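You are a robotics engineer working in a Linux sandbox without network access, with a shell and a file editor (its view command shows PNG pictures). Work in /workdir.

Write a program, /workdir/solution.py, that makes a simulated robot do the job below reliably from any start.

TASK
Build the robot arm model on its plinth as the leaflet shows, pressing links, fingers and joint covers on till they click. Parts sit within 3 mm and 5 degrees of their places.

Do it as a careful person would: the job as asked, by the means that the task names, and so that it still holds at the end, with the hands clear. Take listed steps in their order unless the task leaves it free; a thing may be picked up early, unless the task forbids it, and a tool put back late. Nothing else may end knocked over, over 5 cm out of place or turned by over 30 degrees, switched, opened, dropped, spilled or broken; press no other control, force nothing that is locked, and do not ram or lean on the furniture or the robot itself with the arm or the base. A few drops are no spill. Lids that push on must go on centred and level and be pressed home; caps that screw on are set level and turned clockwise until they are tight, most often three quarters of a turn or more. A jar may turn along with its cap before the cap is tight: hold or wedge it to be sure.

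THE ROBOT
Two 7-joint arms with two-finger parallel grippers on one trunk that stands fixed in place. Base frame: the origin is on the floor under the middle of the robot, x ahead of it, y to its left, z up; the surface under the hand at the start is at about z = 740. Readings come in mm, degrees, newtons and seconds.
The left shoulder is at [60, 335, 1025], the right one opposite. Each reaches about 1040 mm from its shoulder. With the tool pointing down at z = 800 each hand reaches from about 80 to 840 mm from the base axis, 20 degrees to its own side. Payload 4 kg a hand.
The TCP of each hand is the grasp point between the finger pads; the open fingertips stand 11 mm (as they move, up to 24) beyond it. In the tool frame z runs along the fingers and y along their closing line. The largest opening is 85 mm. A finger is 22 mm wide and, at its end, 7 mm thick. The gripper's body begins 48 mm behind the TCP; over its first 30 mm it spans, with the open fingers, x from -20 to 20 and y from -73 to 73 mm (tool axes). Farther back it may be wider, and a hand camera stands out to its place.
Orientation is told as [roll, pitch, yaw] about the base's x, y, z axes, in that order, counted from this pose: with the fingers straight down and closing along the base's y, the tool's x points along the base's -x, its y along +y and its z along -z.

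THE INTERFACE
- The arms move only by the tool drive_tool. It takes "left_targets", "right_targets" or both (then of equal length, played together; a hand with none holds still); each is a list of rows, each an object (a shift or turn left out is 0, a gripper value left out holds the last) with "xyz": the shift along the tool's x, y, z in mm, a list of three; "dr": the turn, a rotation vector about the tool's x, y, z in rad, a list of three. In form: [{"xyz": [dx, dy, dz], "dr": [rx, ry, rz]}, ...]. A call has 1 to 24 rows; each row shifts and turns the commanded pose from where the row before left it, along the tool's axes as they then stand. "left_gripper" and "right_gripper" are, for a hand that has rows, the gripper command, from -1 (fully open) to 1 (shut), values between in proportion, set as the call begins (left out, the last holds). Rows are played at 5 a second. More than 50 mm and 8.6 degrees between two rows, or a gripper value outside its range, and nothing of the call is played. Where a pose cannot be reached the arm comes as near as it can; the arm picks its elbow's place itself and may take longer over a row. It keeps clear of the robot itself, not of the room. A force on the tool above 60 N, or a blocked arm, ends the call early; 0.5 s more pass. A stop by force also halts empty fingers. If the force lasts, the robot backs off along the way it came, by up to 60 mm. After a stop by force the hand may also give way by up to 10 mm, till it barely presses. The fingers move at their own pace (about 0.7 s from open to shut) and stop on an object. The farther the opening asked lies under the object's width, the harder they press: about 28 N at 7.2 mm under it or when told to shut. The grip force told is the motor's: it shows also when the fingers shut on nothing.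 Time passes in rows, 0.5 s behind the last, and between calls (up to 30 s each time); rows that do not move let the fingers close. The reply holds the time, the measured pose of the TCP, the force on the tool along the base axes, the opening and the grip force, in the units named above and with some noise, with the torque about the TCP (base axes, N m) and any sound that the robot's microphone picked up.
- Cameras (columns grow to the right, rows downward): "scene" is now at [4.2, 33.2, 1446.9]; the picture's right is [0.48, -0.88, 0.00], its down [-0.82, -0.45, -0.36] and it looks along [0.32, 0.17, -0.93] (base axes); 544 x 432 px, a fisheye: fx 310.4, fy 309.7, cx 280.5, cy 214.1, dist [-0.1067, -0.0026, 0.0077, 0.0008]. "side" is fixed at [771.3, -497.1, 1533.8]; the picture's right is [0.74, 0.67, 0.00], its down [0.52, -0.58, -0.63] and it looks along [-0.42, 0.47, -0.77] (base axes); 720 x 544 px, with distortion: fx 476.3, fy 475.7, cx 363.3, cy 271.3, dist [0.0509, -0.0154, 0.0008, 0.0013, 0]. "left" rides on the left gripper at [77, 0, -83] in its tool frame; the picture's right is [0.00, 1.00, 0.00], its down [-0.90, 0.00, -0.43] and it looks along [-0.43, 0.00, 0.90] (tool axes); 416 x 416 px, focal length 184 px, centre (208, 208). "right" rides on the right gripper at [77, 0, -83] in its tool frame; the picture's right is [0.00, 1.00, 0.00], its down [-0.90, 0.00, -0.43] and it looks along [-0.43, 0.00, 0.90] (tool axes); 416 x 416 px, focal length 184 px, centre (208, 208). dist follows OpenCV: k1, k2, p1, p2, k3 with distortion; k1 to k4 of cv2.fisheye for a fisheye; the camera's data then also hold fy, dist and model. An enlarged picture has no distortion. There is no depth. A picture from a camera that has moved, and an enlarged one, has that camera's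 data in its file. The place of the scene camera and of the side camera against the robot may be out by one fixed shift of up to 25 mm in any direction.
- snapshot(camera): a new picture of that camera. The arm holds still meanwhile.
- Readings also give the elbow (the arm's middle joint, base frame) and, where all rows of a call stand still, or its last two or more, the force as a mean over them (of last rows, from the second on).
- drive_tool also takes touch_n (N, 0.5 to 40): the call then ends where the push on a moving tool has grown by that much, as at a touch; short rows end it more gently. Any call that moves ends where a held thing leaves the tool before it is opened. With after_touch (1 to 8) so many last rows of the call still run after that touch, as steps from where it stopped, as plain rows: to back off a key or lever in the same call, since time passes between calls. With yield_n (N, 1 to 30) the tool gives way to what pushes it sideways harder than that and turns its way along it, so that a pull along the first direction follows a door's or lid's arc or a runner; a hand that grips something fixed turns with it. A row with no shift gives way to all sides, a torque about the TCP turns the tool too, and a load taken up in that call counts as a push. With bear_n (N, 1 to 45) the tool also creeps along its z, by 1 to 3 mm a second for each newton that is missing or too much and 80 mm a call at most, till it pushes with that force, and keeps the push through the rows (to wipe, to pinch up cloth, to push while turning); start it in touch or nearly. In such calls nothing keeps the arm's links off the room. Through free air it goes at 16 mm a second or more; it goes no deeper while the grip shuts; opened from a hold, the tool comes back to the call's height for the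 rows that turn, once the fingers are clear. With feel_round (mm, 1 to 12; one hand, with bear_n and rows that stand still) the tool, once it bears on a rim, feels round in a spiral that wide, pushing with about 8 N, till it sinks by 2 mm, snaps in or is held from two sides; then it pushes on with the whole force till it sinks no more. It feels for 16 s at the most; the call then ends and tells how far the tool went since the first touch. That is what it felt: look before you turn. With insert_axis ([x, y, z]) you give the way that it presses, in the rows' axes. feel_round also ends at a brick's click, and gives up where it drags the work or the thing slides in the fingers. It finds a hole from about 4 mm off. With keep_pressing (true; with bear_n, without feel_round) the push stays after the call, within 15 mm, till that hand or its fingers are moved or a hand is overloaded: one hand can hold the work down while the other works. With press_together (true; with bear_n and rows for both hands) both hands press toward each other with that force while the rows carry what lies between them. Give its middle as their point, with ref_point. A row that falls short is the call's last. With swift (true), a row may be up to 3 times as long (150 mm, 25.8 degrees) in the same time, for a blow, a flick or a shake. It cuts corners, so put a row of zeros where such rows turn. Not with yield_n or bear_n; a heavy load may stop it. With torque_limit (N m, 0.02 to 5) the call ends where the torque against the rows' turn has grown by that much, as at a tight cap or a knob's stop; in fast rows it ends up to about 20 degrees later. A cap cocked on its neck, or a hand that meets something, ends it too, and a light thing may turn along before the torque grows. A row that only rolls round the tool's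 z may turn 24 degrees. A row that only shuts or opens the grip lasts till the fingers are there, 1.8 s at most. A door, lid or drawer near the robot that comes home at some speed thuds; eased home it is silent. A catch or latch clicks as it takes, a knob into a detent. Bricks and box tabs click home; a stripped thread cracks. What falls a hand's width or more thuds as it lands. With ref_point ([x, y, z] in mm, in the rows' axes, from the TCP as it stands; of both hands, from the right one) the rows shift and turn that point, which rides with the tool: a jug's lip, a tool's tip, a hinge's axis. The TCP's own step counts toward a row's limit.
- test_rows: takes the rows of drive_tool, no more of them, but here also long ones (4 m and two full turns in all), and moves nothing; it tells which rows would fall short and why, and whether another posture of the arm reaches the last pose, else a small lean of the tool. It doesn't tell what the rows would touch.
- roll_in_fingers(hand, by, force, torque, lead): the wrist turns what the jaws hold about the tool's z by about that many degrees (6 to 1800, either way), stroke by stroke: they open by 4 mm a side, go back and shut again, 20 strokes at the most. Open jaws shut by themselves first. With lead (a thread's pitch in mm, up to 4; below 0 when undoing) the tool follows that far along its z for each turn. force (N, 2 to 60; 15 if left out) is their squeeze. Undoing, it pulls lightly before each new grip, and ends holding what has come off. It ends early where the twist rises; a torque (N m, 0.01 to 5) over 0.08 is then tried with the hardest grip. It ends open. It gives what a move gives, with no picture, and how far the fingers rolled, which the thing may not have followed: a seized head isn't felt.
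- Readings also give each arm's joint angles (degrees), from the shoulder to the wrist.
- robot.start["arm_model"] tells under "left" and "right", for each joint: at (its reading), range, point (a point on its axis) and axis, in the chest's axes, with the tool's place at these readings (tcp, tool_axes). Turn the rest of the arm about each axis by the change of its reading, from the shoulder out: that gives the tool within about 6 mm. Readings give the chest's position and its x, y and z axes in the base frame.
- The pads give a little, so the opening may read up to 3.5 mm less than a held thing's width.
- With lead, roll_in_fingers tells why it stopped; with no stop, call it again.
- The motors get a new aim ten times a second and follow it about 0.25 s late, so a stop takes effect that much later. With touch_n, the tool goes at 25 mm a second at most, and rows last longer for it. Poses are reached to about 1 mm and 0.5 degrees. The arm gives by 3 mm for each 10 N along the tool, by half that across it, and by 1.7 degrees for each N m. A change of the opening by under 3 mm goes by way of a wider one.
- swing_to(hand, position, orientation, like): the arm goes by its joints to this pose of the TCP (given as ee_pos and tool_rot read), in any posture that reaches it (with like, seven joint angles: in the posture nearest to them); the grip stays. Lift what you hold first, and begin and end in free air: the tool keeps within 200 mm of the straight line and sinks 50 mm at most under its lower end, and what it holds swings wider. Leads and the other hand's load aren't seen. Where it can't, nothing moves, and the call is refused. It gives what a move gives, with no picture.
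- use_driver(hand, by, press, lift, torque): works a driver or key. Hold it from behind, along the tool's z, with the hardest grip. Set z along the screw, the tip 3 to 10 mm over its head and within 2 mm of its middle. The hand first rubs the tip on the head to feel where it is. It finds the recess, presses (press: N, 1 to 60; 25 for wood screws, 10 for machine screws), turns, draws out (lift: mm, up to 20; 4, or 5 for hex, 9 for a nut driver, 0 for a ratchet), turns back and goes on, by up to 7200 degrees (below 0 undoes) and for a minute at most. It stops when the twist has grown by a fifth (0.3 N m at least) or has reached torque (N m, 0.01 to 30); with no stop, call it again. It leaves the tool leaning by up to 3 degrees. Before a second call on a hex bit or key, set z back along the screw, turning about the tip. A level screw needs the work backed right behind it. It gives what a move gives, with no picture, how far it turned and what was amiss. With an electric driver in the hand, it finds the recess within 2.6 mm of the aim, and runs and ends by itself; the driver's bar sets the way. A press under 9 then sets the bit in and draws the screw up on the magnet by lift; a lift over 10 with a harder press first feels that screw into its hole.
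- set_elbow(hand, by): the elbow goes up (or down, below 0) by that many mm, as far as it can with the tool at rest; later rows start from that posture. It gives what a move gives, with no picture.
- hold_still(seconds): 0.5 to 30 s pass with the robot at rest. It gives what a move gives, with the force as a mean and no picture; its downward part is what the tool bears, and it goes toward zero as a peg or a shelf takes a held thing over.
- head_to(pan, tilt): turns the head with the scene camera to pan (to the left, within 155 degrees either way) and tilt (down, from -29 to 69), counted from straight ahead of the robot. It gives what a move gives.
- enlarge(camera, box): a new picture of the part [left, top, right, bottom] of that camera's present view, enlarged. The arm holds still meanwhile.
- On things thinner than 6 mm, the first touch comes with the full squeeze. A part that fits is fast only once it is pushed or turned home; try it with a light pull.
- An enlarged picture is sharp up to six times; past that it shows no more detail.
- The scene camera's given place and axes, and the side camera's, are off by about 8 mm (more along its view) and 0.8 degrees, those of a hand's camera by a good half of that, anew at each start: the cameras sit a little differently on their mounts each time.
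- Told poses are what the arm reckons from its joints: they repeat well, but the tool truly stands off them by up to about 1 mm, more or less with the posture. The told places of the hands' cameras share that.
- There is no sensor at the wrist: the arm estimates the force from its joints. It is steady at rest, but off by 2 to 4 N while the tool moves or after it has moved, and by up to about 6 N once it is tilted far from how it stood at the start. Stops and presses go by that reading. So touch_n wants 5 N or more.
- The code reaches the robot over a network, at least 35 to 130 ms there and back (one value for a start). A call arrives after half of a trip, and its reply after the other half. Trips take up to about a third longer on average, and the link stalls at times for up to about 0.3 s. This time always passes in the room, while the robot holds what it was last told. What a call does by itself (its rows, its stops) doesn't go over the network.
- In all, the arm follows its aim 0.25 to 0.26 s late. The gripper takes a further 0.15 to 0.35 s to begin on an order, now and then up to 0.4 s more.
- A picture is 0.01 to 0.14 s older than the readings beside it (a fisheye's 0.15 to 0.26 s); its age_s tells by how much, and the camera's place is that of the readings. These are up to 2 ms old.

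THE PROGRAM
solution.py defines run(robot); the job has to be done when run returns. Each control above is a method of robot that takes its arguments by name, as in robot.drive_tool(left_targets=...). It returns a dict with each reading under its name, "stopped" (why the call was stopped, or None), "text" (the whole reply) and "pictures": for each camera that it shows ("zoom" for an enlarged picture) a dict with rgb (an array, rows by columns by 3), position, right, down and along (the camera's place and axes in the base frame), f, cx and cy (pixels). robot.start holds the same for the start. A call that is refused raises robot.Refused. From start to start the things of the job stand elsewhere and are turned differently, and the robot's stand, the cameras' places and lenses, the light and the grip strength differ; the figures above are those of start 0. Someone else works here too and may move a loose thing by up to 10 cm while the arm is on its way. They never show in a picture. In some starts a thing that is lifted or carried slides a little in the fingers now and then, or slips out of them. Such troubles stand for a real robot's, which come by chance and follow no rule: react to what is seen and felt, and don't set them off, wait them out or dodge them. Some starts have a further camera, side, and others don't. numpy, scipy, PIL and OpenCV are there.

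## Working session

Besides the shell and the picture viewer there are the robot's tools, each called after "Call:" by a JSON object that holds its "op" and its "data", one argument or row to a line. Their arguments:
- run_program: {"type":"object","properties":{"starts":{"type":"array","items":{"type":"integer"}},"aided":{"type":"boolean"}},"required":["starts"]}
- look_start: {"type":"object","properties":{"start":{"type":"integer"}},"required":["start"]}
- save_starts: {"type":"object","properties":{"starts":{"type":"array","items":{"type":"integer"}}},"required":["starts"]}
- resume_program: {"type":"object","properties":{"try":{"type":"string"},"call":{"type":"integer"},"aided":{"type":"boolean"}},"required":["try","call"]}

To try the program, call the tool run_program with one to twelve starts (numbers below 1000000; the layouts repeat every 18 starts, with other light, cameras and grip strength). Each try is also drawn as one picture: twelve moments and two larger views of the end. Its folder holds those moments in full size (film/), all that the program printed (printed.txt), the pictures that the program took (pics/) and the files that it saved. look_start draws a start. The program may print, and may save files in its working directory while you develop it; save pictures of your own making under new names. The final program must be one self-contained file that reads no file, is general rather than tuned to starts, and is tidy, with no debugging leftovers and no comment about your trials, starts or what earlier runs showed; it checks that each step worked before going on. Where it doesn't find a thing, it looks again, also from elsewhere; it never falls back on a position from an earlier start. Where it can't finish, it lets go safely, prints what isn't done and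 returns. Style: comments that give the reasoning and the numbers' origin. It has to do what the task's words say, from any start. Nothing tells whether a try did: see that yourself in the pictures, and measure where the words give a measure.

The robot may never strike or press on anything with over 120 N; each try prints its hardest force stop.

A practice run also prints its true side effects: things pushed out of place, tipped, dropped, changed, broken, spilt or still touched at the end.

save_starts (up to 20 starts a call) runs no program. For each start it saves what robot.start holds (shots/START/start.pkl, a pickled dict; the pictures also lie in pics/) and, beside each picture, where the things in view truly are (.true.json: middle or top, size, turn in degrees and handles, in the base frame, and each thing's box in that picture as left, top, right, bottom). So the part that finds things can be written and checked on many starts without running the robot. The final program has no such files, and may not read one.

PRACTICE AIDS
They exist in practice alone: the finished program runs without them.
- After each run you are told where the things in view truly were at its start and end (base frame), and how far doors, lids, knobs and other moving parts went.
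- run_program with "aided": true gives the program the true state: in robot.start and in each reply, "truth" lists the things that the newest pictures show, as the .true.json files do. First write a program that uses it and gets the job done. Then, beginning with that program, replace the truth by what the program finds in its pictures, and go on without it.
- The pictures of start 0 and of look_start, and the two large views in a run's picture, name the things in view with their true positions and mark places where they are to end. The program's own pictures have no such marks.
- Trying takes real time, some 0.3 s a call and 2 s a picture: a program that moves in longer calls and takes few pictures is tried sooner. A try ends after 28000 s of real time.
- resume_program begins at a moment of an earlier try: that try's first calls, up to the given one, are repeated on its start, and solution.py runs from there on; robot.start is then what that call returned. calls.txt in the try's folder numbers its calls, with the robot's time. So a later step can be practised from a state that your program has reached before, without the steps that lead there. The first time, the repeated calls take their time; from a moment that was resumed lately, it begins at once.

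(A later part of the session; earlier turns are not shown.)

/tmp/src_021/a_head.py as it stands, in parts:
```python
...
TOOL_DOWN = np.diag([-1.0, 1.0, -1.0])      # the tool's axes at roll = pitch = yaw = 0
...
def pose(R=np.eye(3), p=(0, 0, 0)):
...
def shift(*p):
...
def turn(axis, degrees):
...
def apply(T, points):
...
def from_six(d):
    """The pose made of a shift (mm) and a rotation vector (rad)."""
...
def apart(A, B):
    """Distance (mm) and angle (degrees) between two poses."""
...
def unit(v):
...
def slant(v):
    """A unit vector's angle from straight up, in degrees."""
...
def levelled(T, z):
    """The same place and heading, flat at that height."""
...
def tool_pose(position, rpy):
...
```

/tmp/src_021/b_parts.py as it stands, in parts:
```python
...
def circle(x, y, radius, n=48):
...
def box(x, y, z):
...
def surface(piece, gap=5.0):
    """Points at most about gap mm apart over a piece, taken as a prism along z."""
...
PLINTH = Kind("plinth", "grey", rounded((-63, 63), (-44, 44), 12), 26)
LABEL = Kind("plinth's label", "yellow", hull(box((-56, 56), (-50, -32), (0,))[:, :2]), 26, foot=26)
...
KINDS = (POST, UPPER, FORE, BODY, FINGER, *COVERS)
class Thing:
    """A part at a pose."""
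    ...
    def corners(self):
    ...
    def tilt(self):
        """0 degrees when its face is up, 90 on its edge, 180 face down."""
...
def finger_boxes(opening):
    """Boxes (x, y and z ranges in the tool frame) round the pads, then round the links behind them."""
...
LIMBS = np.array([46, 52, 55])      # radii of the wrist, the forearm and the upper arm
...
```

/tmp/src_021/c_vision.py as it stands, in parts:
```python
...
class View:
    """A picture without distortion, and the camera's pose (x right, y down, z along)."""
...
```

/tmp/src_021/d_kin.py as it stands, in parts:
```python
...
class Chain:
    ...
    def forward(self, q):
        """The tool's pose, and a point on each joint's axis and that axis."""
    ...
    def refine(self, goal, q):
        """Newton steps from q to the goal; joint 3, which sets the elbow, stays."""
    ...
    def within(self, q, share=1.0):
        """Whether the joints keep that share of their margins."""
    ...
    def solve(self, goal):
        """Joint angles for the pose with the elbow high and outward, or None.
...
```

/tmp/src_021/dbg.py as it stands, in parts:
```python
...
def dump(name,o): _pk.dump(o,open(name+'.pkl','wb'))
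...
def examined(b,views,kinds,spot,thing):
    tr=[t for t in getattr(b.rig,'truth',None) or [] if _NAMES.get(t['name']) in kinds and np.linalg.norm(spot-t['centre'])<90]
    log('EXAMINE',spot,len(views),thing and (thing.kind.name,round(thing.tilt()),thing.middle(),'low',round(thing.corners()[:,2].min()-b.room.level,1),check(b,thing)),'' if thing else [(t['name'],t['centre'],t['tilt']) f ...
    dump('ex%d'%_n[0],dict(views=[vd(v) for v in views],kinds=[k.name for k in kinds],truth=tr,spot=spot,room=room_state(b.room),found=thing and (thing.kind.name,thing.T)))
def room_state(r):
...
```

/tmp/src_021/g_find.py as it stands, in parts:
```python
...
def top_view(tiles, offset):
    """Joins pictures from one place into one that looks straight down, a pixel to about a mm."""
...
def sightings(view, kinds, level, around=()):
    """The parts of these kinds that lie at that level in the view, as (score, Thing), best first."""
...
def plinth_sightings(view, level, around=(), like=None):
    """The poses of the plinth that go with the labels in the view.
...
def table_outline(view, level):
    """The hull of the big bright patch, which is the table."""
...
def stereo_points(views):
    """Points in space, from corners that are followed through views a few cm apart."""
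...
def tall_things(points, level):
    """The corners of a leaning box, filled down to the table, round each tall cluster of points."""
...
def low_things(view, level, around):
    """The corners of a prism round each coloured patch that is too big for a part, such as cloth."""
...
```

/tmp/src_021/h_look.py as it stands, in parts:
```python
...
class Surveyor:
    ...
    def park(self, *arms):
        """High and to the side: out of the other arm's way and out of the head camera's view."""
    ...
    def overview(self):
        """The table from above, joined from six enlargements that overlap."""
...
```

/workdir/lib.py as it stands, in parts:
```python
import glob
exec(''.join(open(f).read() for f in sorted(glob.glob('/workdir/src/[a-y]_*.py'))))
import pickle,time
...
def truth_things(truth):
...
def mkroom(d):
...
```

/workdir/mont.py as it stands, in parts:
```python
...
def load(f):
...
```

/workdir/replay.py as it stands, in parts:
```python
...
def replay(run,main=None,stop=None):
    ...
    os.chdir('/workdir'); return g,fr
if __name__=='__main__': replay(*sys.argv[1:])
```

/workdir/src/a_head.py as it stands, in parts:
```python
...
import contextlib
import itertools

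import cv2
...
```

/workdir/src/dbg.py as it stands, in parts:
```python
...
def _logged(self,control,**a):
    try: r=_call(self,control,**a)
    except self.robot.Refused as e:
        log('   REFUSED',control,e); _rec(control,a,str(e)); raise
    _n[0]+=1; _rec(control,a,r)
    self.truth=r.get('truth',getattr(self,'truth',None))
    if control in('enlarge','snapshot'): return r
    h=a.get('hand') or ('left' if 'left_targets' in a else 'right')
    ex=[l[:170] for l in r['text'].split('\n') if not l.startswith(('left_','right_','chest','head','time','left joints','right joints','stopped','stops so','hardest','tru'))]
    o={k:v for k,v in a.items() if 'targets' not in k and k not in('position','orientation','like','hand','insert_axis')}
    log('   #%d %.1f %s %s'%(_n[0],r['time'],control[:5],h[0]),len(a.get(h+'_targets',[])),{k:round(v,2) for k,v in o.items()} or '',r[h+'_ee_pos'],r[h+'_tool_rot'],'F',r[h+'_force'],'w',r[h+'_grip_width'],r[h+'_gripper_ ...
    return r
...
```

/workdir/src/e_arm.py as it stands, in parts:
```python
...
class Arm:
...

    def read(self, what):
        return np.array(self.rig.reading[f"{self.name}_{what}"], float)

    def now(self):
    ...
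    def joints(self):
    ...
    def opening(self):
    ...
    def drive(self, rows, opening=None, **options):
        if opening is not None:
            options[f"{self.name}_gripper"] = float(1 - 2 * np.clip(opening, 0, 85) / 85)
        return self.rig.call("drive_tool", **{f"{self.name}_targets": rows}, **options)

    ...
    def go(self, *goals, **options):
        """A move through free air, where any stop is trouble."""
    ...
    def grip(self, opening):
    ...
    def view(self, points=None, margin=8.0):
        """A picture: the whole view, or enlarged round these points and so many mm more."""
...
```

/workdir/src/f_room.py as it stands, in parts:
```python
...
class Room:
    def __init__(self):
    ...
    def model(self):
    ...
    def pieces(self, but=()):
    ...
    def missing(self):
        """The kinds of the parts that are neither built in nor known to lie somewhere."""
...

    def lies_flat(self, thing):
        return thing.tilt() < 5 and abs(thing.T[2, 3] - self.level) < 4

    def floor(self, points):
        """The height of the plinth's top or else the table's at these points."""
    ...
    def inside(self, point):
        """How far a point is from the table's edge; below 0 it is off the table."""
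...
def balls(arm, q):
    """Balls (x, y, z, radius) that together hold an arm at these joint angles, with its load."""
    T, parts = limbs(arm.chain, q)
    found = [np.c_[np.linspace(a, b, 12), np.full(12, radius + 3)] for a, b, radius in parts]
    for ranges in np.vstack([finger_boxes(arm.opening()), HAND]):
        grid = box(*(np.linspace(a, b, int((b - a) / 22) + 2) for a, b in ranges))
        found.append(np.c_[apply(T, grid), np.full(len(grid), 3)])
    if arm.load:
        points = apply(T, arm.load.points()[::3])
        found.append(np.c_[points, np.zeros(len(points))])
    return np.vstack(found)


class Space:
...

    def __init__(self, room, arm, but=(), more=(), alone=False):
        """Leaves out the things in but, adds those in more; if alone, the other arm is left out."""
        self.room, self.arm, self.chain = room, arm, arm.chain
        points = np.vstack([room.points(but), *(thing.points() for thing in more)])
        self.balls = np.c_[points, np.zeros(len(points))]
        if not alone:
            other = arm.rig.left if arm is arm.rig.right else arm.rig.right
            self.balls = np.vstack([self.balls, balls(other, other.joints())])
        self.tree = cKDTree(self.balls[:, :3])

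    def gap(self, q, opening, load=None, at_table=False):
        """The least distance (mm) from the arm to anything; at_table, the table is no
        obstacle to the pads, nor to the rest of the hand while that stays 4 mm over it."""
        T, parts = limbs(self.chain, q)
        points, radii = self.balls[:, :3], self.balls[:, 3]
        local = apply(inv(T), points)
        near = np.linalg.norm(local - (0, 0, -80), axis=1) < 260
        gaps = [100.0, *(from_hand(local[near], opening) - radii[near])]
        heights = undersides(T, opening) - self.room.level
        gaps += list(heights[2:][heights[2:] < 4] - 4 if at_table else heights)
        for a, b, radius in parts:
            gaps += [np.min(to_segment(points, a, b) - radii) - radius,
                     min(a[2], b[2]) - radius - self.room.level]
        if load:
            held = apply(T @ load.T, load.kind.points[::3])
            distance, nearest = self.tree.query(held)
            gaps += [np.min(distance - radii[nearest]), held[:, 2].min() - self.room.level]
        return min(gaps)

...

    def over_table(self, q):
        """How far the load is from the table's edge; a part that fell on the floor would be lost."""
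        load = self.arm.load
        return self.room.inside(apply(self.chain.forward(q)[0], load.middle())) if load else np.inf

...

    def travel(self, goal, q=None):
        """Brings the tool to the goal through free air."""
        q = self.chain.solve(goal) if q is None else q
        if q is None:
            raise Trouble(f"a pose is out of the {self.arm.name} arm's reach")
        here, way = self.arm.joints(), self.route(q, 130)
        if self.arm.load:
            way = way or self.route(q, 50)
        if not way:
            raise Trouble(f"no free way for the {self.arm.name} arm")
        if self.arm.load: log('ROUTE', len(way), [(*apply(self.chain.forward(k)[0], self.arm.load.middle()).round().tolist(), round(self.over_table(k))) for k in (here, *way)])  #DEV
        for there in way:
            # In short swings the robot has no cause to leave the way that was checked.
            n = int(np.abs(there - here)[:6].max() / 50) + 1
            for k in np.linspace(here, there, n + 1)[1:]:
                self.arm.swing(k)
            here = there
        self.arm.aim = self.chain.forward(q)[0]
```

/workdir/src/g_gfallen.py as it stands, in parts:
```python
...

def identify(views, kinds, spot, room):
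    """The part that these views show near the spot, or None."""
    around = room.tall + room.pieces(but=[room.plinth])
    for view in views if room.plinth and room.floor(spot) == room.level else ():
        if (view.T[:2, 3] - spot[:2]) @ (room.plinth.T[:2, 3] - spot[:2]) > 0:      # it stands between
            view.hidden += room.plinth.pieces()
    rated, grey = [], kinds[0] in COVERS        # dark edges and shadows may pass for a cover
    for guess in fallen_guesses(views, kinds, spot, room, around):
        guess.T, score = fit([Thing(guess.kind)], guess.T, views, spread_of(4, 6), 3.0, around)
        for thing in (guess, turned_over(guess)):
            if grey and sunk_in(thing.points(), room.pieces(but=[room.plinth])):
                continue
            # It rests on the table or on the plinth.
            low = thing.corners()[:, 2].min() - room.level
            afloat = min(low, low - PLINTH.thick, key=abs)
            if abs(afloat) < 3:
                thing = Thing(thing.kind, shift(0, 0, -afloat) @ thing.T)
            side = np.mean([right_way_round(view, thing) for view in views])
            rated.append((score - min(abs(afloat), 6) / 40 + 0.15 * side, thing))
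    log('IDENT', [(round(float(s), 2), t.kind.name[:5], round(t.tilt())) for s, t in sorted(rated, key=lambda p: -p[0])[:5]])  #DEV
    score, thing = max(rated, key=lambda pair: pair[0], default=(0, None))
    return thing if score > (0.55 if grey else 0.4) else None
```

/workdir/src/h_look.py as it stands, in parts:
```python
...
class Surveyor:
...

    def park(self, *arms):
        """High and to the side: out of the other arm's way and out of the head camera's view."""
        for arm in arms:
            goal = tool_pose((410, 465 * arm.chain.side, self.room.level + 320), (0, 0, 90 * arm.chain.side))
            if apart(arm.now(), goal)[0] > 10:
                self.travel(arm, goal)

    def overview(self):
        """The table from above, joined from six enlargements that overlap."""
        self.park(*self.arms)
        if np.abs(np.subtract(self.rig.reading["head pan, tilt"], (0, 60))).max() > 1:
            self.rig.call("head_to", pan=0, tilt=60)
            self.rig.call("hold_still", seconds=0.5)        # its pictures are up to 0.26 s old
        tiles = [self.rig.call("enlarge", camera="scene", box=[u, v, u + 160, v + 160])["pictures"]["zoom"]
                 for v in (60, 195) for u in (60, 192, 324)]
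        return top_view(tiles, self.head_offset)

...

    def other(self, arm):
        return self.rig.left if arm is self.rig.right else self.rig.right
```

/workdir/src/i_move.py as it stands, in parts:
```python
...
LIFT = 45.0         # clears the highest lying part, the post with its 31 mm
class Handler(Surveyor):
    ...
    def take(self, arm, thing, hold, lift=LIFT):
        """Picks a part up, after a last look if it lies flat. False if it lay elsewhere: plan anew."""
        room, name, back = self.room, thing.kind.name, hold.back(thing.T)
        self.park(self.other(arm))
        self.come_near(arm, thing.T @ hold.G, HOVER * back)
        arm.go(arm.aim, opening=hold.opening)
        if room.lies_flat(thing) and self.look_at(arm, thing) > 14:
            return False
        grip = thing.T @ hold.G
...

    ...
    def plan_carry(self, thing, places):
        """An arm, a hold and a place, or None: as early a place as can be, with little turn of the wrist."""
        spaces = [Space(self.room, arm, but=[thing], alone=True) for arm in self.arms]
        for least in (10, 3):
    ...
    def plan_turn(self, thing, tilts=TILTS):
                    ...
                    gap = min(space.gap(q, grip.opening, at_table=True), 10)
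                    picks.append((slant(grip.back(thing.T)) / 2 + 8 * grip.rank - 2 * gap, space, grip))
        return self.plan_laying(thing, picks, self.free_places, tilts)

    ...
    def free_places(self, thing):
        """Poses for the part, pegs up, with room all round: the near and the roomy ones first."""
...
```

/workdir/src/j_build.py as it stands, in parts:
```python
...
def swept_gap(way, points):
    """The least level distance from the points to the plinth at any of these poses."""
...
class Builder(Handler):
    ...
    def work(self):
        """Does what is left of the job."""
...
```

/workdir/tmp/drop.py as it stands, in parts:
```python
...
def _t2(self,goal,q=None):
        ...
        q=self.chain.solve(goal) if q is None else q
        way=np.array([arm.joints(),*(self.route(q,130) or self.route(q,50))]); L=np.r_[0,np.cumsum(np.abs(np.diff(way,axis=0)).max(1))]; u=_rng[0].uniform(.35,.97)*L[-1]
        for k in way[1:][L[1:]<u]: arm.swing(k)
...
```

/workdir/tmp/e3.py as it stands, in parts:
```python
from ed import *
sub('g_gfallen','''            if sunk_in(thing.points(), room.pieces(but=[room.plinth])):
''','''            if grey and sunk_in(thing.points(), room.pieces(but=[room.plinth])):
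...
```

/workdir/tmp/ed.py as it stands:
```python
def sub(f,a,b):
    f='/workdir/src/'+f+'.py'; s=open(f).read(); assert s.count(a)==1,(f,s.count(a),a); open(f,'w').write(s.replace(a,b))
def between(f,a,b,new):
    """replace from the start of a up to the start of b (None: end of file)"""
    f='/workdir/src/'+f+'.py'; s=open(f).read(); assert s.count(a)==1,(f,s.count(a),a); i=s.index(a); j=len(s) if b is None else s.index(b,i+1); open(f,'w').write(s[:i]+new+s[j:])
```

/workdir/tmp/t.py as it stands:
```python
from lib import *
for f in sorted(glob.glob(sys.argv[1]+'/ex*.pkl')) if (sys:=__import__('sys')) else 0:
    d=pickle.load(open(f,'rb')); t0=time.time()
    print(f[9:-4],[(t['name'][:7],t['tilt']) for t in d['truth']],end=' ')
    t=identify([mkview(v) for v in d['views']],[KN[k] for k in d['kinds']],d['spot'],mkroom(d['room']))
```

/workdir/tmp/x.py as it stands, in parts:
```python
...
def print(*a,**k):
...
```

```bash
cd /workdir; grep -m1 -B5 -A4 "REFUSED" runs/022_start3/log.txt | sed 's/  */ /g' | cut -c1-330; grep -c REFUSED runs/022*/log.txt runs/021*/log.txt runs/018*/log.txt | tr '\n' ' '; python3 - <<'E'
import pickle
with open('/workdir/runs/022_start3/rec.pkl','rb') as f:
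    n=0
    while True:
        try: c,a,r=pickle.load(f)
        except EOFError: break
        if c=='start': print(r['arm_model']['left']['range'])
        if isinstance(r,str) and n<2: n+=1; print(a,r)
        elif not isinstance(r,str) and 'out of reach' in r.get('text','') and n<4: n+=1; print([l for l in r['text'].split('\n') if 'reach' in l])
E
```

```text
 #708 1363.4 swing l 0 [402.0, -255.8, 860.0] [0.1, -0.1, -90.1] F [0.1, -0.1, -1.4] w 26.0 38.2 q [55, 62, -16, 39, 15, 80, -155] 
 #709 1365.6 swing l 0 [477.3, -47.3, 993.7] [-4.3, -3.4, -74.9] F [-1.3, -1.5, -1.7] w 26.0 38.3 q [24, 40, -30, 64, 14, 80, -156] 
 #710 1367.7 swing l 0 [419.6, 150.4, 1059.6] [0.0, -0.1, -63.6] F [-0.7, -1.6, -2.2] w 26.0 38.2 q [-4, 17, -41, 88, 11, 79, -154] 
 #711 1370.0 swing l 0 [409.7, 122.3, 1027.4] [-51.7, 0.6, -55.2] F [-3.0, 1.1, -0.5] w 26.0 37.9 q [-14, 47, -43, 74, -14, 98, -150] 
 #712 1372.2 swing l 0 [397.6, 95.1, 995.8] [-93.9, 14.8, -35.9] F [-1.6, 4.1, -2.2] w 26.0 37.6 q [-26, 67, -42, 91, -39, 88, -150] 
 REFUSED swing_to it found no way there; nothing moved
 #713 1374.5 drive l 8 [386.9, 67.1, 963.9] [-119.4, 47.6, -20.7] F [-0.8, 2.1, -3.9] w 26.0 38.4 q [-36, 83, -39, 123, -70, 66, -136] 
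 #714 1376.7 swing l 0 [400.8, 46.2, 985.0] [-139.2, 66.7, -28.9] F [-1.7, 3.4, -4.2] w 26.0 38.2 q [-35, 86, -44, 137, -97, 62, -129] 
 REFUSED swing_to it found no way there; nothing moved
 #715 1378.9 drive l 8 [393.2, 39.5, 958.0] [-147.2, 80.8, -33.1] F [-1.0, 3.6, -5.5] w 26.0 37.9 q [-42, 99, -58, 145, -127, 45, -107] ['left hand out of reach, approached as far as the arm can: row 6 (row 6: joint 4 at its end (1 is at the shoulder); short by 10.0 mm and 3.0 degrees)']
runs/022_start10/log.txt:0 runs/022_start11/log.txt:0 runs/022_start12/log.txt:0 runs/022_start13/log.txt:0 runs/022_start14/log.txt:0 runs/022_start15/log.txt:0 runs/022_start16/log.txt:0 runs/022_start17/log.txt:0 runs/022_start3/log.txt:11 runs/021_start11/log.txt:0 runs/021_start13/log.txt:0 runs/021_start14/log.txt:0 runs/021_start16/log.txt:0 runs/021_start17/log.txt:0 runs/021_start3/log.txt:2 runs/018_start0/log.txt:0 runs/018_start1/log.txt:0 runs/018_start10/log.txt:0 runs/018_start3/log.txt:0 runs/018_start4/log.txt:0 runs/018_start7/log.txt:0 runs/018_start8/log.txt:0 runs/018_start9/log.txt:0 [[-175.0, 175.0], [-126.0, 126.0], [-175.0, 175.0], [2.0, 145.0], [-175.0, 175.0], [-117.0, 117.0], [-175.0, 175.0]]
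['left hand out of reach, approached as far as the arm can: row 5 (row 5: the arm would meet the other arm; short by 5.0 mm and 0.0 degrees)']
{'hand': 'left', 'position': [386.76763935634597, 66.79838892853138, 964.0384762368851], 'orientation': [-119.08312039031034, 47.78177004060882, -20.482671535493353], 'like': [-40.53812836713794, 86.48861844235425, -45.0, 123.0010565816674, -66.87343974985747, 57.79263191268793, -139.8179373849775]} it found no way there; nothing moved
['left hand out of reach, approached as far as the arm can: row 6 (row 6: joint 4 at its end (1 is at the shoulder); short by 10.0 mm and 3.0 degrees)']
['left hand out of reach, approached as far as the arm can: row 1 (row 1: joint 4, 5 at its end (1 is at the shoulder); short by 11.0 mm and 0.0 degrees)']
```

```bash
cd /workdir; cat > tmp/r3.py <<'E'
from replay import *
g,fr=replay('runs/022_start3',stop=626)
print(list(fr)); t=fr['travel']; sp=t['self']; arm=sp.arm
print(t['here'],t['way'],arm.load)
a,b=t['here'],t['way'][0]
for s in np.linspace(0,1,13):
    q=a+(b-a)*s; print(round(s,2),sp.chain.forward(q)[0][:3,3].round(),round(sp.gap(q,arm.opening()),1))
print(arm.chain.points)
import pickle; pickle.dump(g['room_state'](sp.room),open('tmp/room3.pkl','wb'))
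E
time python3 tmp/r3.py
```

```text
END call 626: swing_to vs swing_to
['replay', 'run', '_w2', 'work', 'find_plinth', 'views_all_over', 'overview', 'park', 'travel', 'swing', '_logged', 'call', 'f']
[ 75.   82.8 -40.3  26.6  77.8 102.2  56.1] [array([-56.9 ,  13.89, -45.  ,  92.41,  10.01,  77.85, 100.62])] None
0.0 [ 342. -266.  792.] -5.9
0.08 [ 418. -222.  820.] 55.1
0.17 [ 484. -165.  850.] 36.0
0.25 [538. -96. 881.] 18.2
0.33 [577. -20. 912.] 0.0
0.42 [599.  61. 942.] 43.6
0.5 [605. 141. 969.] 97.1
0.58 [596. 219. 994.] 100.0
0.67 [ 573.  289. 1016.] 100.0
0.75 [ 540.  350. 1034.] 100.0
0.83 [ 500.  400. 1047.] 100.0
0.92 [ 455.  438. 1056.] 100.0
1.0 [ 410.  465. 1060.] 100.0
[[  59.8  329.8  896.4]
 [  57.9  334.8 1024.8]
 [ 143.2  374.2 1213.2]
 [ 228.4  402.1 1403.6]
 [ 396.5  298.4 1336.7]
 [ 483.1  248.4 1301.7]
 [ 483.   248.1 1134.2]]
real	1m42.808s
user	1m42.719s
sys	0m1.310s
```

```bash
cd /workdir; cp -r src /tmp/src_022; cat > tmp/e4.py <<'E'
from ed import *
import re
between('f_room','    def over_table(self, q):','    def travel(self, goal','''    def slack_rule(self, ends, least, scatter):
        """A function that tells for a posture how much gap is to spare; below 0 it is ruled out.

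        The arm keeps least mm from everything. A load stays so far from the table's edge that it
        would not fall off, and farther when it is higher. Near the way's ends, less has to do.
        """
        arm, room = self.arm, self.room

        def spare(q):
            T, margin = self.chain.forward(q)[0], 0
            if arm.load:
                middle = apply(T, arm.load.middle())
                margin = room.inside(middle) - scatter * (110 + middle[2] - room.level)
            return T[:3, 3], np.array([self.gap(q, arm.opening(), arm.load) - least, margin])

        def slack(q):
            here, has = spare(q)
            eased = [had - (3, 10) + np.linalg.norm(here - there) / 4 for there, had in at_ends]
            gap, margin = has - np.min([(0, 0), *eased], 0)
            return gap if margin >= 0 else -1

        at_ends = [spare(q) for q in ends]
        return slack

    def link(self, a, b, slack):
        """Postures that lead from a to b, by the joints' straight way or else the tool's; or None."""
        lever = np.array([950, 950, 650, 700, 400, 400, 150])       # mm from each axis, at most

        def free(a, b):
            length, done = np.abs(np.radians(b - a)) @ lever, 0.0
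            while done < length:
                spare = slack(a + (b - a) * done / length)
                if spare < 0:
                    return False
                done += spare + 8
            return True

        if free(a, b):
            return [b]
        start, end = (self.chain.forward(q)[0][:3, 3] for q in (a, b))
        way = [a]
        for share in (0.25, 0.5, 0.75):
            q = a + (b - a) * share
            q = self.chain.refine(pose(self.chain.forward(q)[0][:3, :3], start + (end - start) * share), q)
            if q is None or not self.chain.within(q, 0.5) or not free(way[-1], q):
                return None
            way.append(q)
        return way[1:] + [b] if free(way[-1], b) else None

    def waypoints(self, start, end):
        """Postures to go by: up and back from either end, high over the table, low round the model."""
        chain, room = self.chain, self.room
        found = [chain.refine(shift(0, 0, up) @ chain.forward(q)[0] @ shift(0, 0, -back), q) for q in (start, end)
                 for up, back in ((50, 0), (50, 60), (130, 0), (130, 90), (230, 40))]
        vias = [chain.solve(tool_pose((x, y * chain.side, room.level + 320), (0, 0, 180)))
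                for x, y in ((420, 150), (420, 300), (420, 0), (560, 200))]
        if self.arm.load and room.plinth:
            upright = min(start, end, key=lambda q: chain.forward(q)[0][2, 2])
            T = chain.forward(upright)[0]
            vias += [chain.refine(pose(T[:3, :3], (x, y, T[2, 3])), upright)
                     for radius in (165, 205) for x, y in circle(*room.plinth.T[:2, 3], radius, 12)]
        found += [np.r_[q[:6], spin] for q in vias if q is not None for spin in np.linspace(start[6], end[6], 3)]
        return [q for q in found if q is not None and chain.within(q, 0.5)]

    def route(self, end, least, scatter):
        """Postures that lead to the end, or None. An A* search, which checks a link only when it
        is about to use it. Time costs the more, the higher a load could fall."""
        start, load = self.arm.joints(), self.arm.load
        slack = self.slack_rule((start, end), least, scatter)
        if not load and (way := self.link(start, end, slack)):
            return way
        nodes = np.array([start, end, *(q for q in self.waypoints(start, end) if slack(q) > 0)])
        heights = np.array([apply(self.chain.forward(q)[0], load.middle())[2] - self.room.level if load else 0
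                            for q in nodes])
        risk = 1 + (heights / 100) ** 2
        price = (np.abs(nodes[:, None] - nodes).max(2) + 15) * (risk[:, None] + risk)
        np.fill_diagonal(price, 0)
        ways, queue = {0: []}, [(price[0, k] + price[k, 1], price[0, k], k, 0) for k in range(1, len(nodes))]
        heapq.heapify(queue)
        while queue and 1 not in ways:
            _, cost, k, before = heapq.heappop(queue)
            if k not in ways and (way := self.link(nodes[before], nodes[k], slack)):
                ways[k] = ways[before] + way
                for j in set(range(len(nodes))) - set(ways):
                    heapq.heappush(queue, (cost + price[k, j] + price[j, 1], cost + price[k, j], j, k))
        return ways.get(1)

''')
sub('f_room','''        here, way = self.arm.joints(), self.route(q, 130)
        if self.arm.load:
            way = way or self.route(q, 50)
''','''        here, way = self.arm.joints(), self.route(q, 18, 0.4) or self.route(q, 10, 0.25) or self.route(q, 5, 0)
''')
sub('f_room',"round(self.over_table(k))","round(self.room.inside(apply(self.chain.forward(k)[0], self.arm.load.middle())))")
sub('a_head','import itertools\n','import heapq\nimport itertools\n')
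between('f_room','    def __init__(self, room, arm, but=()','    def gap(self','''    def __init__(self, room, arm, but=(), more=(), parked=False):
        """Leaves out the things in but and adds those in more; the other arm may be taken as parked."""
        self.room, self.arm, self.chain = room, arm, arm.chain
        points = np.vstack([room.points(but), *(thing.points() for thing in more)])
        other = arm.other()
        posture = other.chain.solve(room.parking(other)) if parked else other.joints()
        self.balls = np.vstack([np.c_[points, np.zeros(len(points))], balls(other, posture)])
        self.tree = cKDTree(self.balls[:, :3])

''')
sub('f_room','''    found = [np.c_[np.linspace(a, b, 12)''','''    parts.append((*arm.chain.points[:2], LIMBS[-1]))        # the base, under the shoulder
    found = [np.c_[np.linspace(a, b, 12)''')
sub('f_room','''    def lies_flat(self''','''    def parking(self, arm):
        """High and to the side: out of the other arm's way and out of the head camera's view."""
        return tool_pose((410, 465 * arm.chain.side, self.level + 320), (0, 0, 90 * arm.chain.side))

    def lies_flat(self''')
between('h_look','    def park(self, *arms):','    def overview(','''    def park(self, *arms):
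        for arm in arms:
            if apart(arm.now(), self.room.parking(arm))[0] > 10:
                self.travel(arm, self.room.parking(arm))

''')
sub('h_look','''

    def other(self, arm):
        return self.rig.left if arm is self.rig.right else self.rig.right
''','\n')
sub('e_arm','''    def read(self, what):''','''    def other(self):
        return self.rig.left if self is self.rig.right else self.rig.right

    def read(self, what):''')
import glob
for f in glob.glob('/workdir/src/[a-y]_*.py'):
    s=open(f).read(); t=s.replace('alone=True','parked=True').replace('self.other(arm)','arm.other()')
    if t!=s: open(f,'w').write(t)
# reaching across
sub('i_move','''                    picks.append((slant(grip.back(thing.T)) / 2 + 8 * grip.rank - 2 * gap, space, grip))
''','''                    across_body = max(-arm.chain.side * thing.middle()[1], 0)
                    cost = slant(grip.back(thing.T)) / 2 + 8 * grip.rank - 2 * gap + across_body / 8
                    picks.append((cost, space, grip))
''')
# stability
sub('g_gfallen','''def identify(views''','''def off_balance(thing, room):
    """How far the part's weight lies outside all that it rests or leans on."""
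    points = np.vstack([thing.corners(), thing.points()])
    touching = (points[:, 2] < room.floor(points) + 2) | (cKDTree(room.points()).query(points)[0] < 5)
    if not touching.any():
        return np.inf
    weight = apply(thing.T, surface(thing.kind.solid[0]).mean(0))
    feet = cv2.convexHull(points[touching, :2].astype(np.float32))
    return max(-cv2.pointPolygonTest(feet, weight[:2].tolist(), True), 0)


def identify(views''')
sub('g_gfallen','''            rated.append((score - min(abs(afloat), 6) / 40 + 0.15 * side, thing))
''','''            doubt = min(abs(afloat), 6) / 40 + np.clip(off_balance(thing, room) - 4, 0, 10) / 50
            rated.append((score + 0.15 * side - doubt, thing))
''')
E
cd tmp; python3 e4.py; cd ..; sed -i 's/\*(self.route(q,130) or self.route(q,50))\]/*(self.route(q,18,.4) or self.route(q,10,.25))]/' tmp/drop.py; (python3 tmp/t.py 'runs/022*' | cut -c1-130 > /tmp/o1 &) ; python3 tmp/t.py 'runs/020*' | cut -c1-130 | awk '{print $1,$2,$3,$4,$5,$6,$7,$8,$9,$10,$11}' | sed 's/IDENT//' | paste - - ; sleep 20; cat /tmp/o1
```

```text
start12/ex135 [('gripper', 90)]  [(0.78, 'finge', 88), (0.78, 'finge', 88), (0.65,	start12/ex165 [('gripper', 180)]  [(0.69, 'finge', 179), (0.68, 'finge', 179), (0.68,
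start12/ex196 [('small j', 90)]  [(0.76, 'small', 89), (0.74, 'small', 90),	start12/ex227 [('small j', 0)]  [(0.88, 'small', 1), (0.66, 'small', 179),
start12/ex270 [('small j', 90)]  [(0.67, 'small', 90), (0.66, 'small', 90),	start12/ex302 [('small j', 0)]  [(0.74, 'small', 1), (0.74, 'small', 1),
start12/ex334 [('gripper', 90)]  [(0.82, 'gripp', 90), (0.74, 'gripp', 90), (0.68,	start12/ex371 [('gripper', 175)]  [(0.69, 'gripp', 175), (0.67, 'gripp', 175), (0.24,
start12/ex403 [('gripper', 90)]  [(0.67, 'gripp', 90), (0.57, 'gripp', 90), (0.56,	start12/ex434 [('gripper', 0)]  [(0.81, 'gripp', 0), (0.81, 'gripp', 0), (0.66,
start15/ex138 [('gripper', 90)]  [(0.89, 'finge', 90), (0.88, 'finge', 90), (0.88,	start15/ex163 [('gripper', 180)]  [(1.03, 'finge', 180), (1.03, 'finge', 180), (1.02,
start15/ex193 [('large j', 90)]  [(0.81, 'large', 90), (0.8, 'large', 90),	start15/ex221 [('large j', 180)]  [(0.85, 'large', 179), (0.64, 'large', 1),
start15/ex250 [('shoulde', 90)]  [(0.88, 'shoul', 90), (0.84, 'shoul', 90), (0.28,	start15/ex281 [('shoulde', 0)]  [(0.93, 'shoul', 0), (0.93, 'shoul', 0), (0.8,
start15/ex311 [('small j', 180)]  [(0.87, 'small', 179), (0.66, 'small', 1),	start15/ex338 [('small j', 90)]  [(0.9, 'small', 90), (0.79, 'small', 90),
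start15/ex369 [('small j', 0)]  [(0.87, 'small', 0), (0.68, 'small', 180),	start15/ex398 [('gripper', 90)]  [(0.85, 'gripp', 90), (0.74, 'gripp', 90), (0.74,
start15/ex426 [('gripper', 177)]  [(0.92, 'gripp', 177), (0.92, 'gripp', 177), (0.56,	start15/ex459 [('gripper', 0)]  [(0.82, 'gripp', 1), (0.81, 'gripp', 1), (0.68,
start2/ex137 [('gripper', 90)]  [(0.85, 'finge', 90), (0.85, 'finge', 90), (0.85,	start2/ex166 [('gripper', 0)]  [(0.8, 'finge', 2), (0.8, 'finge', 1), (0.75,
start2/ex194 [('gripper', 180)]  [(0.98, 'finge', 180), (0.98, 'finge', 180), (0.98,	start2/ex226 [('large j', 90)]  [(0.82, 'large', 90), (0.82, 'large', 90),
start2/ex254 [('large j', 180)]  [(0.84, 'large', 180), (0.63, 'large', 0),	start2/ex279 [('large j', 90)]  [(0.84, 'large', 90), (0.83, 'large', 90),
start2/ex309 [('large j', 0)]  [(0.8, 'large', 0), (0.8, 'large', 0),	start2/ex337 []  []       
start11/ex286 [('forearm', 0)] IDENT [(0.8, 'forea', 0), (0.79, 'forea', 0), (0.78, 'forea', 0), (0.7, 'forea', 180), (0.69, 'fore
start11/ex484 [('gripper', 0)] IDENT [(1.04, 'finge', 1), (1.03, 'finge', 1), (1.03, 'finge', 1), (1.03, 'finge', 0), (1.03, 'fing
start11/ex615 [('small j', 90)] IDENT [(0.93, 'small', 90), (0.93, 'small', 90), (0.92, 'small', 90), (0.8, 'small', 90), (0.8, 's
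start11/ex652 [('small j', 0)] IDENT [(0.9, 'small', 1), (0.7, 'small', 179), (0.21, 'small', 74), (0.19, 'small', 106), (0.18, 's
start11/ex728 [('small j', 0)] IDENT [(1.0, 'small', 1), (0.8, 'small', 179), (0.25, 'small', 76), (0.25, 'small', 104), (0.17, 's
start12/ex160 [('shoulde', 0)] IDENT [(0.76, 'shoul', 0), (0.76, 'shoul', 0), (0.76, 'shoul', 0), (0.63, 'shoul', 180), (0.63, 'sh
start12/ex197 [('shoulde', 0)] IDENT [(0.8, 'shoul', 0), (0.8, 'shoul', 0), (0.79, 'shoul', 0), (0.66, 'shoul', 180), (0.66, 'shou
start12/ex234 [('shoulde', 170)] IDENT [(0.78, 'shoul', 170), (0.62, 'shoul', 170), (0.58, 'shoul', 10), (0.43, 'shoul', 10)]
start12/ex275 [('shoulde', 170)] IDENT [(0.68, 'shoul', 170), (0.55, 'shoul', 170), (0.49, 'shoul', 10), (0.35, 'shoul', 10)]
start12/ex316 [('shoulde', 170)] IDENT [(0.75, 'shoul', 170), (0.6, 'shoul', 170), (0.55, 'shoul', 10), (0.41, 'shoul', 10)]
start12/ex357 [('shoulde', 170)] IDENT [(0.71, 'shoul', 170), (0.58, 'shoul', 170), (0.51, 'shoul', 10), (0.38, 'shoul', 10)]
start12/ex398 [('shoulde', 170)] IDENT [(0.81, 'shoul', 170), (0.66, 'shoul', 170), (0.62, 'shoul', 10), (0.47, 'shoul', 10)]
start15/ex312 [('gripper', 0)] IDENT [(0.82, 'gripp', 0), (0.81, 'gripp', 0), (0.67, 'gripp', 180), (0.67, 'gripp', 180)]
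start17/ex207 [('upper a', 0)] IDENT [(0.94, 'upper', 0), (0.94, 'upper', 0), (0.82, 'upper', 180), (0.81, 'upper', 180), (0.18, '
start3/ex547 [('small j', 0)] IDENT [(0.77, 'small', 1), (0.56, 'small', 179), (0.46, 'small', 3), (0.43, 'small', 7), (0.26, 'sma
start3/ex607 [('small j', 180)] IDENT [(0.76, 'small', 179), (0.56, 'small', 1), (0.18, 'small', 141), (0.17, 'small', 120), (0.16
start3/ex652 [('small j', 90)] IDENT [(0.76, 'small', 90), (0.76, 'small', 90), (0.75, 'small', 90), (0.62, 'small', 90), (0.62, '
start3/ex696 [('small j', 0)] IDENT [(0.66, 'small', 1), (0.46, 'small', 179), (0.24, 'small', 9), (0.18, 'small', 75), (0.15, 'sm
```

```bash
cd /workdir; cat > tmp/rooms.py <<'E'
from lib import *
out={}
runs={int(f.split('start')[1].split('/')[0]):f for f in sorted(glob.glob('runs/0[12][278]_start*/rec.pkl')) if not f.startswith('runs/012')}
def log(*a): pass
import lib; lib.log=log
for s,f in sorted(runs.items()):
    tiles=[];snaps=[];start=None
    with open(f,'rb') as h:
        while len(snaps)<8:
            c,a,r=pickle.load(h)
            if isinstance(r,str): continue
            pics={k:dict(p,rgb=cv2.imdecode(p['rgb'],1)) for k,p in r['pictures'].items()}
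            if c=='start': start=dict(r,pictures={k:dict(p,rgb=p['rgb'][:,:,:]*0) for k,p in pics.items() if k in('left','right')})
            if c=='enlarge' and len(tiles)<6: tiles.append(pics['zoom'])
            if c=='snapshot':
                n=a['camera']; T=tool_pose(r[n+'_ee_pos'],r[n+'_tool_rot'])
                snaps.append(View(pics[n],hidden=[apply(T,box(*x)) for x in finger_boxes(85)]))
    top=top_view(tiles,np.zeros(3)); room=Room()
    room.tall=tall_things(np.vstack([stereo_points(snaps[:4]),stereo_points(snaps[4:])]),740)
    tr=truth_things(start['truth']); P=[t for t in tr if t.kind is PLINTH][0]
    T=next(plinth_sightings(top,740,room.tall)); off=apply(P.T,LABEL.middle)-apply(T,LABEL.middle)
    top=top_view(tiles,off); room.outline=table_outline(top,740); room.plinth=P
    for _,t in sightings(top,KINDS,740,room.tall+room.pieces()):
        if t.kind in room.missing() and room.inside(t.middle())>0: t.T=levelled(t.T,740); room.loose.append(t)
    room.low=low_things(top,740,room.tall+room.pieces())
    out[s]=(start,dict(level=740.,outline=room.outline,tall=room.tall,low=room.low,loose=[(t.kind.name,t.T) for t in room.loose],plinth=P.T,built=0,lost_at=np.zeros(3)))
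    print(s,f,len(room.loose),len(room.tall),len(room.low),off,room.outline.min(0),room.outline.max(0))
pickle.dump(out,open('tmp/rooms.pkl','wb'))
E
python3 tmp/rooms.py; ls -la tmp/rooms.pkl
```

```text
Traceback (most recent call last):
  File "/workdir/tmp/rooms.py", line 16, in <module>
    n=a['camera']; T=tool_pose(r[n+'_ee_pos'],r[n+'_tool_rot'])
                               ~^^^^^^^^^^^^^
KeyError: 'left_ee_pos'
ls: cannot access 'tmp/rooms.pkl': No such file or directory
```

```bash
cd /workdir; sed -i "s/            if c=='start': start=/            R={**(R if c!='start' else {}),**r}\n            if c=='start': start=/; s/T=tool_pose(r\[n+'_ee_pos'\],r\[n+'_tool_rot'\])/T=tool_pose(R[n+'_ee_pos'],R[n+'_tool_rot'])/" tmp/rooms.py; python3 tmp/rooms.py; ls -la tmp/rooms.pkl
```

```text
Traceback (most recent call last):
  File "/workdir/tmp/rooms.py", line 19, in <module>
    top=top_view(tiles,np.zeros(3)); room=Room()
  File "<string>", line 1007, in top_view
IndexError: list index out of range
ls: cannot access 'tmp/rooms.pkl': No such file or directory
```

```bash
cd /workdir; sed -i "s/while len(snaps)<8:/while len(snaps)<8 or len(tiles)<6:/; s/if c=='enlarge' and len(tiles)<6/if c=='enlarge' and a['camera']=='scene' and len(tiles)<6/; s/if c=='snapshot':/if c=='snapshot' and len(snaps)<8:/" tmp/rooms.py; python3 tmp/rooms.py; ls -la tmp/rooms.pkl
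```

```text
0 runs/018_start0/rec.pkl 9 1 1 [-1.36 14.44 -0.41] [ 201.23 -683.5 ] [1074.15  409.9 ]
1 runs/018_start1/rec.pkl 9 1 1 [-4.69 17.1   0.17] [ 258.6  -680.68] [1072.89  501.28]
2 runs/017_start2/rec.pkl 9 1 1 [15.69  7.02 -0.26] [ 202.22 -690.96] [1091.16  309.72]
3 runs/022_start3/rec.pkl 9 1 1 [ 5.33  5.37 -0.49] [ 253.52 -692.19] [1080.22  363.88]
4 runs/018_start4/rec.pkl 9 1 1 [ 27.8  -18.4    0.15] [ 222.43 -671.95] [1104.02  530.12]
5 runs/017_start5/rec.pkl 9 1 1 [-12.27  28.15  -0.35] [ 192.2  -669.55] [1063.08  412.81]
6 runs/017_start6/rec.pkl 9 1 1 [21.67 13.92  0.22] [ 207.45 -684.73] [1098.23  450.72]
7 runs/018_start7/rec.pkl 9 1 1 [14.11 17.12  0.15] [ 305.46 -681.07] [1090.1   308.22]
8 runs/018_start8/rec.pkl 9 1 1 [-10.82  21.    -0.34] [ 301.3  -676.91] [1064.45  417.44]
9 runs/018_start9/rec.pkl 9 1 1 [ 5.15 10.22 -0.19] [ 302.59 -687.93] [1080.98  415.78]
10 runs/022_start10/rec.pkl 9 1 1 [-12.57 -23.16  -0.18] [ 253.7  -721.12] [1062.92  363.49]
11 runs/022_start11/rec.pkl 9 1 1 [  7.79 -11.41   0.16] [ 204.52 -709.7 ] [1084.13  453.45]
12 runs/022_start12/rec.pkl 9 1 1 [  2.81 -11.89   0.54] [ 247.35 -710.56] [1079.35  458.05]
13 runs/022_start13/rec.pkl 9 1 1 [-4.07  6.91  0.37] [ 247.54 -691.89] [1072.47  357.76]
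14 runs/022_start14/rec.pkl 9 1 1 [-3.63 -4.82  0.24] [ 257.03 -703.29] [1072.82  295.23]
15 runs/022_start15/rec.pkl 8 1 1 [  4.81 -18.69   0.43] [ 259.43 -717.44] [1081.43  345.27]
16 runs/022_start16/rec.pkl 9 1 1 [-4.11 -6.58 -0.52] [ 240.12 -704.32] [1070.89  427.66]
17 runs/022_start17/rec.pkl 9 1 1 [-9.75 16.99 -0.16] [ 199.89 -680.89] [1066.12  407.9 ]
-rw-r--r-- 1 agent agent 18888917 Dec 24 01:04 tmp/rooms.pkl
```

```bash
cd /workdir; cat > kin.py <<'E'
"""kin.py: planning-only harness (no physics, no pictures)."""
import lib,sys
from lib import *
ROOMS=pickle.load(open('/workdir/tmp/rooms.pkl','rb'))
LOG=[]
def _log(*a): LOG.append(a)
lib.log=_log
class Fake:
    class Refused(Exception): pass
    def __init__(s,start): s.start=start; s.t=0; s.watch=None
    def reply(s,arm,q,w=None):
        n=arm.name; T=arm.chain.forward(q)[0]
        s.t+=np.abs(q-arm.joints()).max()/17+.8
        if s.watch: s.watch(arm,arm.joints(),q)
        r={n+'_joint angles':list(q),n+'_ee_pos':T[:3,3],n+'_tool_rot':Rotation.from_matrix(T[:3,:3]@TOOL_DOWN).as_euler('xyz',degrees=True),'stopped':None,'text':''}
        if w is not None: r[n+'_grip_width']=w
        return r
    def swing_to(s,hand,position,orientation,like): return s.reply(getattr(s.rig,hand),np.array(like))
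    def drive_tool(s,**a):
        n='left' if 'left_targets' in a else 'right'; arm=getattr(s.rig,n); T=arm.aim; q=arm.joints()
        for row in a[n+'_targets']:
            T=T@from_six([*row['xyz'],*row['dr']]); k=arm.chain.refine(T,q)
            if k is None or not arm.chain.within(k,0): return dict(s.reply(arm,q),text='out of reach')
            q=k
        g=a.get(n+'_gripper'); w=None if g is None else (1-g)*42.5
        if w is not None and w<1: w=getattr(s,'width',0); s.width=0
        return s.reply(arm,q,w)
class KB(Builder):
    def __init__(s,n,built=0):
        start,d=ROOMS[n]; r=Fake(start); super().__init__(r); r.rig=s.rig; s.room=mkroom(d); s.oriented=True
        for arm in s.arms:
            s.rig.reading.update(r.reply(arm,arm.chain.solve(s.room.parking(arm)))); arm.aim=arm.now()
        s.samples=[]; r.watch=s.watch
        for k in s.room.missing(): s.room.loose.append(Thing(k,next(iter(s.free_places(Thing(k,shift(400,0,740)))))))
    def watch(s,arm,a,b):
        if arm.load and arm.load.kind is not PLINTH:
            for u in np.linspace(0,1,5)[1:]:
                m=apply(arm.chain.forward(a+(b-a)*u)[0],arm.load.middle())
                s.samples.append((s.rig.robot.t-s.t0,(np.abs(a-b).max()/17+.8)/4,m[2]-740,s.room.inside(m),swept_gap([s.room.plinth.T],m[None])))
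    def find_plinth(s,views): pass
    def search(s): pass
    def look_at(s,arm,thing): return 0
    def take(s,arm,thing,hold,lift=LIFT):
        s.rig.robot.width=hold.width; s.t0=np.inf; ok=super().take(arm,thing,hold,lift); s.t0=s.rig.robot.t-1.5; s.takes=getattr(s,'takes',0)+1; return ok
    def set_down(s,arm,grip): s.last=Thing(arm.load.kind,grip@arm.load.T); super().set_down(arm,grip)
    def examine(s,spot,colour):
        t=s.last; tilt=t.tilt()
        R=turn(unit(np.cross(t.T[:3,2],Z)+1e-9),tilt if tilt<50 else tilt-90 if tilt<135 else tilt-180)
        T=shift(t.middle())@R@shift(-t.middle())@t.T; T=shift(0,0,740-apply(T,t.kind.corners)[:,2].min())@T
        s.room.loose.append(Thing(t.kind,T))
    def find_load(s,arm): return True
    def model_view(s,*a): return None
    def find_model(s,v): return True
    def seen_home(s,step): return True
    def press(s,step,seated): s.presser.go(seated); return 'click'
    def brace(s,step): s.rig.robot.width=0; super().brace(step)
def report(b):
    S=np.array([x for x in b.samples if 0<=x[0]<13]); w=S[:,1]/S[:,1].sum()
    return 'takes %d t %d | first 13 s: h mean %d max %d, edge<45+.4h %.2f min %d, near plinth %.2f'%(b.takes,b.rig.robot.t,w@S[:,2],S[:,2].max(),w@(S[:,3]<45+.4*S[:,2]),S[:,3].min(),w@(S[:,4]<25))
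if __name__=='__main__':
    for n in map(int,sys.argv[1:]):
        b=KB(n); t0=time.time(); LOG.clear()
        try: b.work(); res='ok'
        except Trouble as t: res='TROUBLE %d %s'%(len(b.room.built),t)
        print(n,res,'cpu %d'%(time.time()-t0),b.room.plinth and b.room.plinth.T[:2,3],report(b),' '.join('%d'%(max(p[2] for p in l[2])-max(l[2][0][2],l[2][-1][2])) for l in LOG if l[0]=='ROUTE'),flush=True)
E
export OMP_NUM_THREADS=1 OPENBLAS_NUM_THREADS=1; (python3 kin.py 0 1 2 3 4 5 6 7 8 > /tmp/k1 2>&1 &); timeout 560 python3 kin.py 9 10 11 12 13 14 15 16 17; cat /tmp/k1
```

```text
9 ok cpu 244 [559.99  10.  ] takes 14 t 737 | first 13 s: h mean 63 max 244, edge<45+.4h 0.00 min 78, near plinth 0.07 0 0 0 0 0 0 0 0 0 0 0 0 0
10 ok cpu 223 [539.99 -70.  ] takes 14 t 688 | first 13 s: h mean 61 max 205, edge<45+.4h 0.00 min 80, near plinth 0.04 0 0 0 0 0 0 0 0 0 0 0 0 0
0 ok cpu 166 [519.99 -10.  ] takes 12 t 674 | first 13 s: h mean 60 max 204, edge<45+.4h 0.00 min 66, near plinth 0.06 0 0 0 0 0 0 0 0 0 0 0
1 ok cpu 135 [539.99  30.  ] takes 11 t 560 | first 13 s: h mean 62 max 135, edge<45+.4h 0.02 min 52, near plinth 0.04 0 0 0 0 0 0 0 0 0 0
```

```bash
cd /workdir; pkill -f kin.py; export OMP_NUM_THREADS=1 OPENBLAS_NUM_THREADS=1; python3 -m cProfile -o /tmp/prof kin.py 0 | cut -c1-100; python3 -c "
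import pstats; p=pstats.Stats('/tmp/prof'); p.sort_stats('cumtime').print_stats(32)" | tail -36 | cut -c1-120
```

```text
0 ok cpu 165 [519.99 -10.  ] takes 12 t 674 | first 13 s: h mean 60 max 204, edge<45+.4h 0.00 min 66

   ncalls  tottime  percall  cumtime  percall filename:lineno(function)
    384/1    0.045    0.000  165.908  165.908 {built-in method builtins.exec}
        1    0.001    0.001  165.908  165.908 kin.py:1(<module>)
        1    0.000    0.000  165.349  165.349 <string>:2131(work)
        9    0.001    0.000  156.320   17.369 <string>:2102(build)
       42    0.001    0.000  155.832    3.710 <string>:1379(travel)
       42    0.003    0.000  154.344    3.675 <string>:983(travel)
       42    0.018    0.000  154.146    3.670 <string>:960(route)
       31    0.000    0.000  154.076    4.970 <string>:1690(come_near)
    26214    0.534    0.000  151.192    0.006 <string>:911(slack)
    26298    1.171    0.000  150.319    0.006 <string>:904(spare)
      522    0.016    0.000  146.439    0.281 <string>:920(link)
    26682   19.178    0.001  146.311    0.005 <string>:872(gap)
     1114    0.176    0.000  145.386    0.131 <string>:924(free)
    26682   22.773    0.001   56.538    0.002 <string>:228(from_hand)
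    80046   31.910    0.000   51.081    0.001 <string>:834(to_segment)
   615576   51.003    0.000   51.003    0.000 {method 'reduce' of 'numpy.ufunc' objects}
        9    0.000    0.000   22.638    2.515 <string>:1992(pick_up)
       12    0.000    0.000   21.100    1.758 kin.py:43(take)
       12    0.001    0.000   21.100    1.758 <string>:1695(take)
    65417    4.230    0.000    8.221    0.000 <string>:572(forward)
        1    0.000    0.000    7.547    7.547 <string>:1960(set_up_plinth)
      817    0.003    0.000    5.985    0.007 <string>:967(<genexpr>)
    79629    0.083    0.000    5.763    0.000 {method 'min' of 'numpy.ndarray' objects}
57314/41195    0.034    0.000    5.659    0.000 {built-in method builtins.any}
        2    0.000    0.000    4.585    2.292 <string>:1795(carry)
      115    0.253    0.002    4.315    0.038 <string>:863(__init__)
        1    0.018    0.018    4.276    4.276 <string>:1898(choose_site)
   190806    4.072    0.000    4.144    0.000 <string>:42(apply)
      118    0.003    0.000    3.694    0.031 <string>:780(points)
      236    0.561    0.002    3.671    0.016 <string>:823(skin)
```

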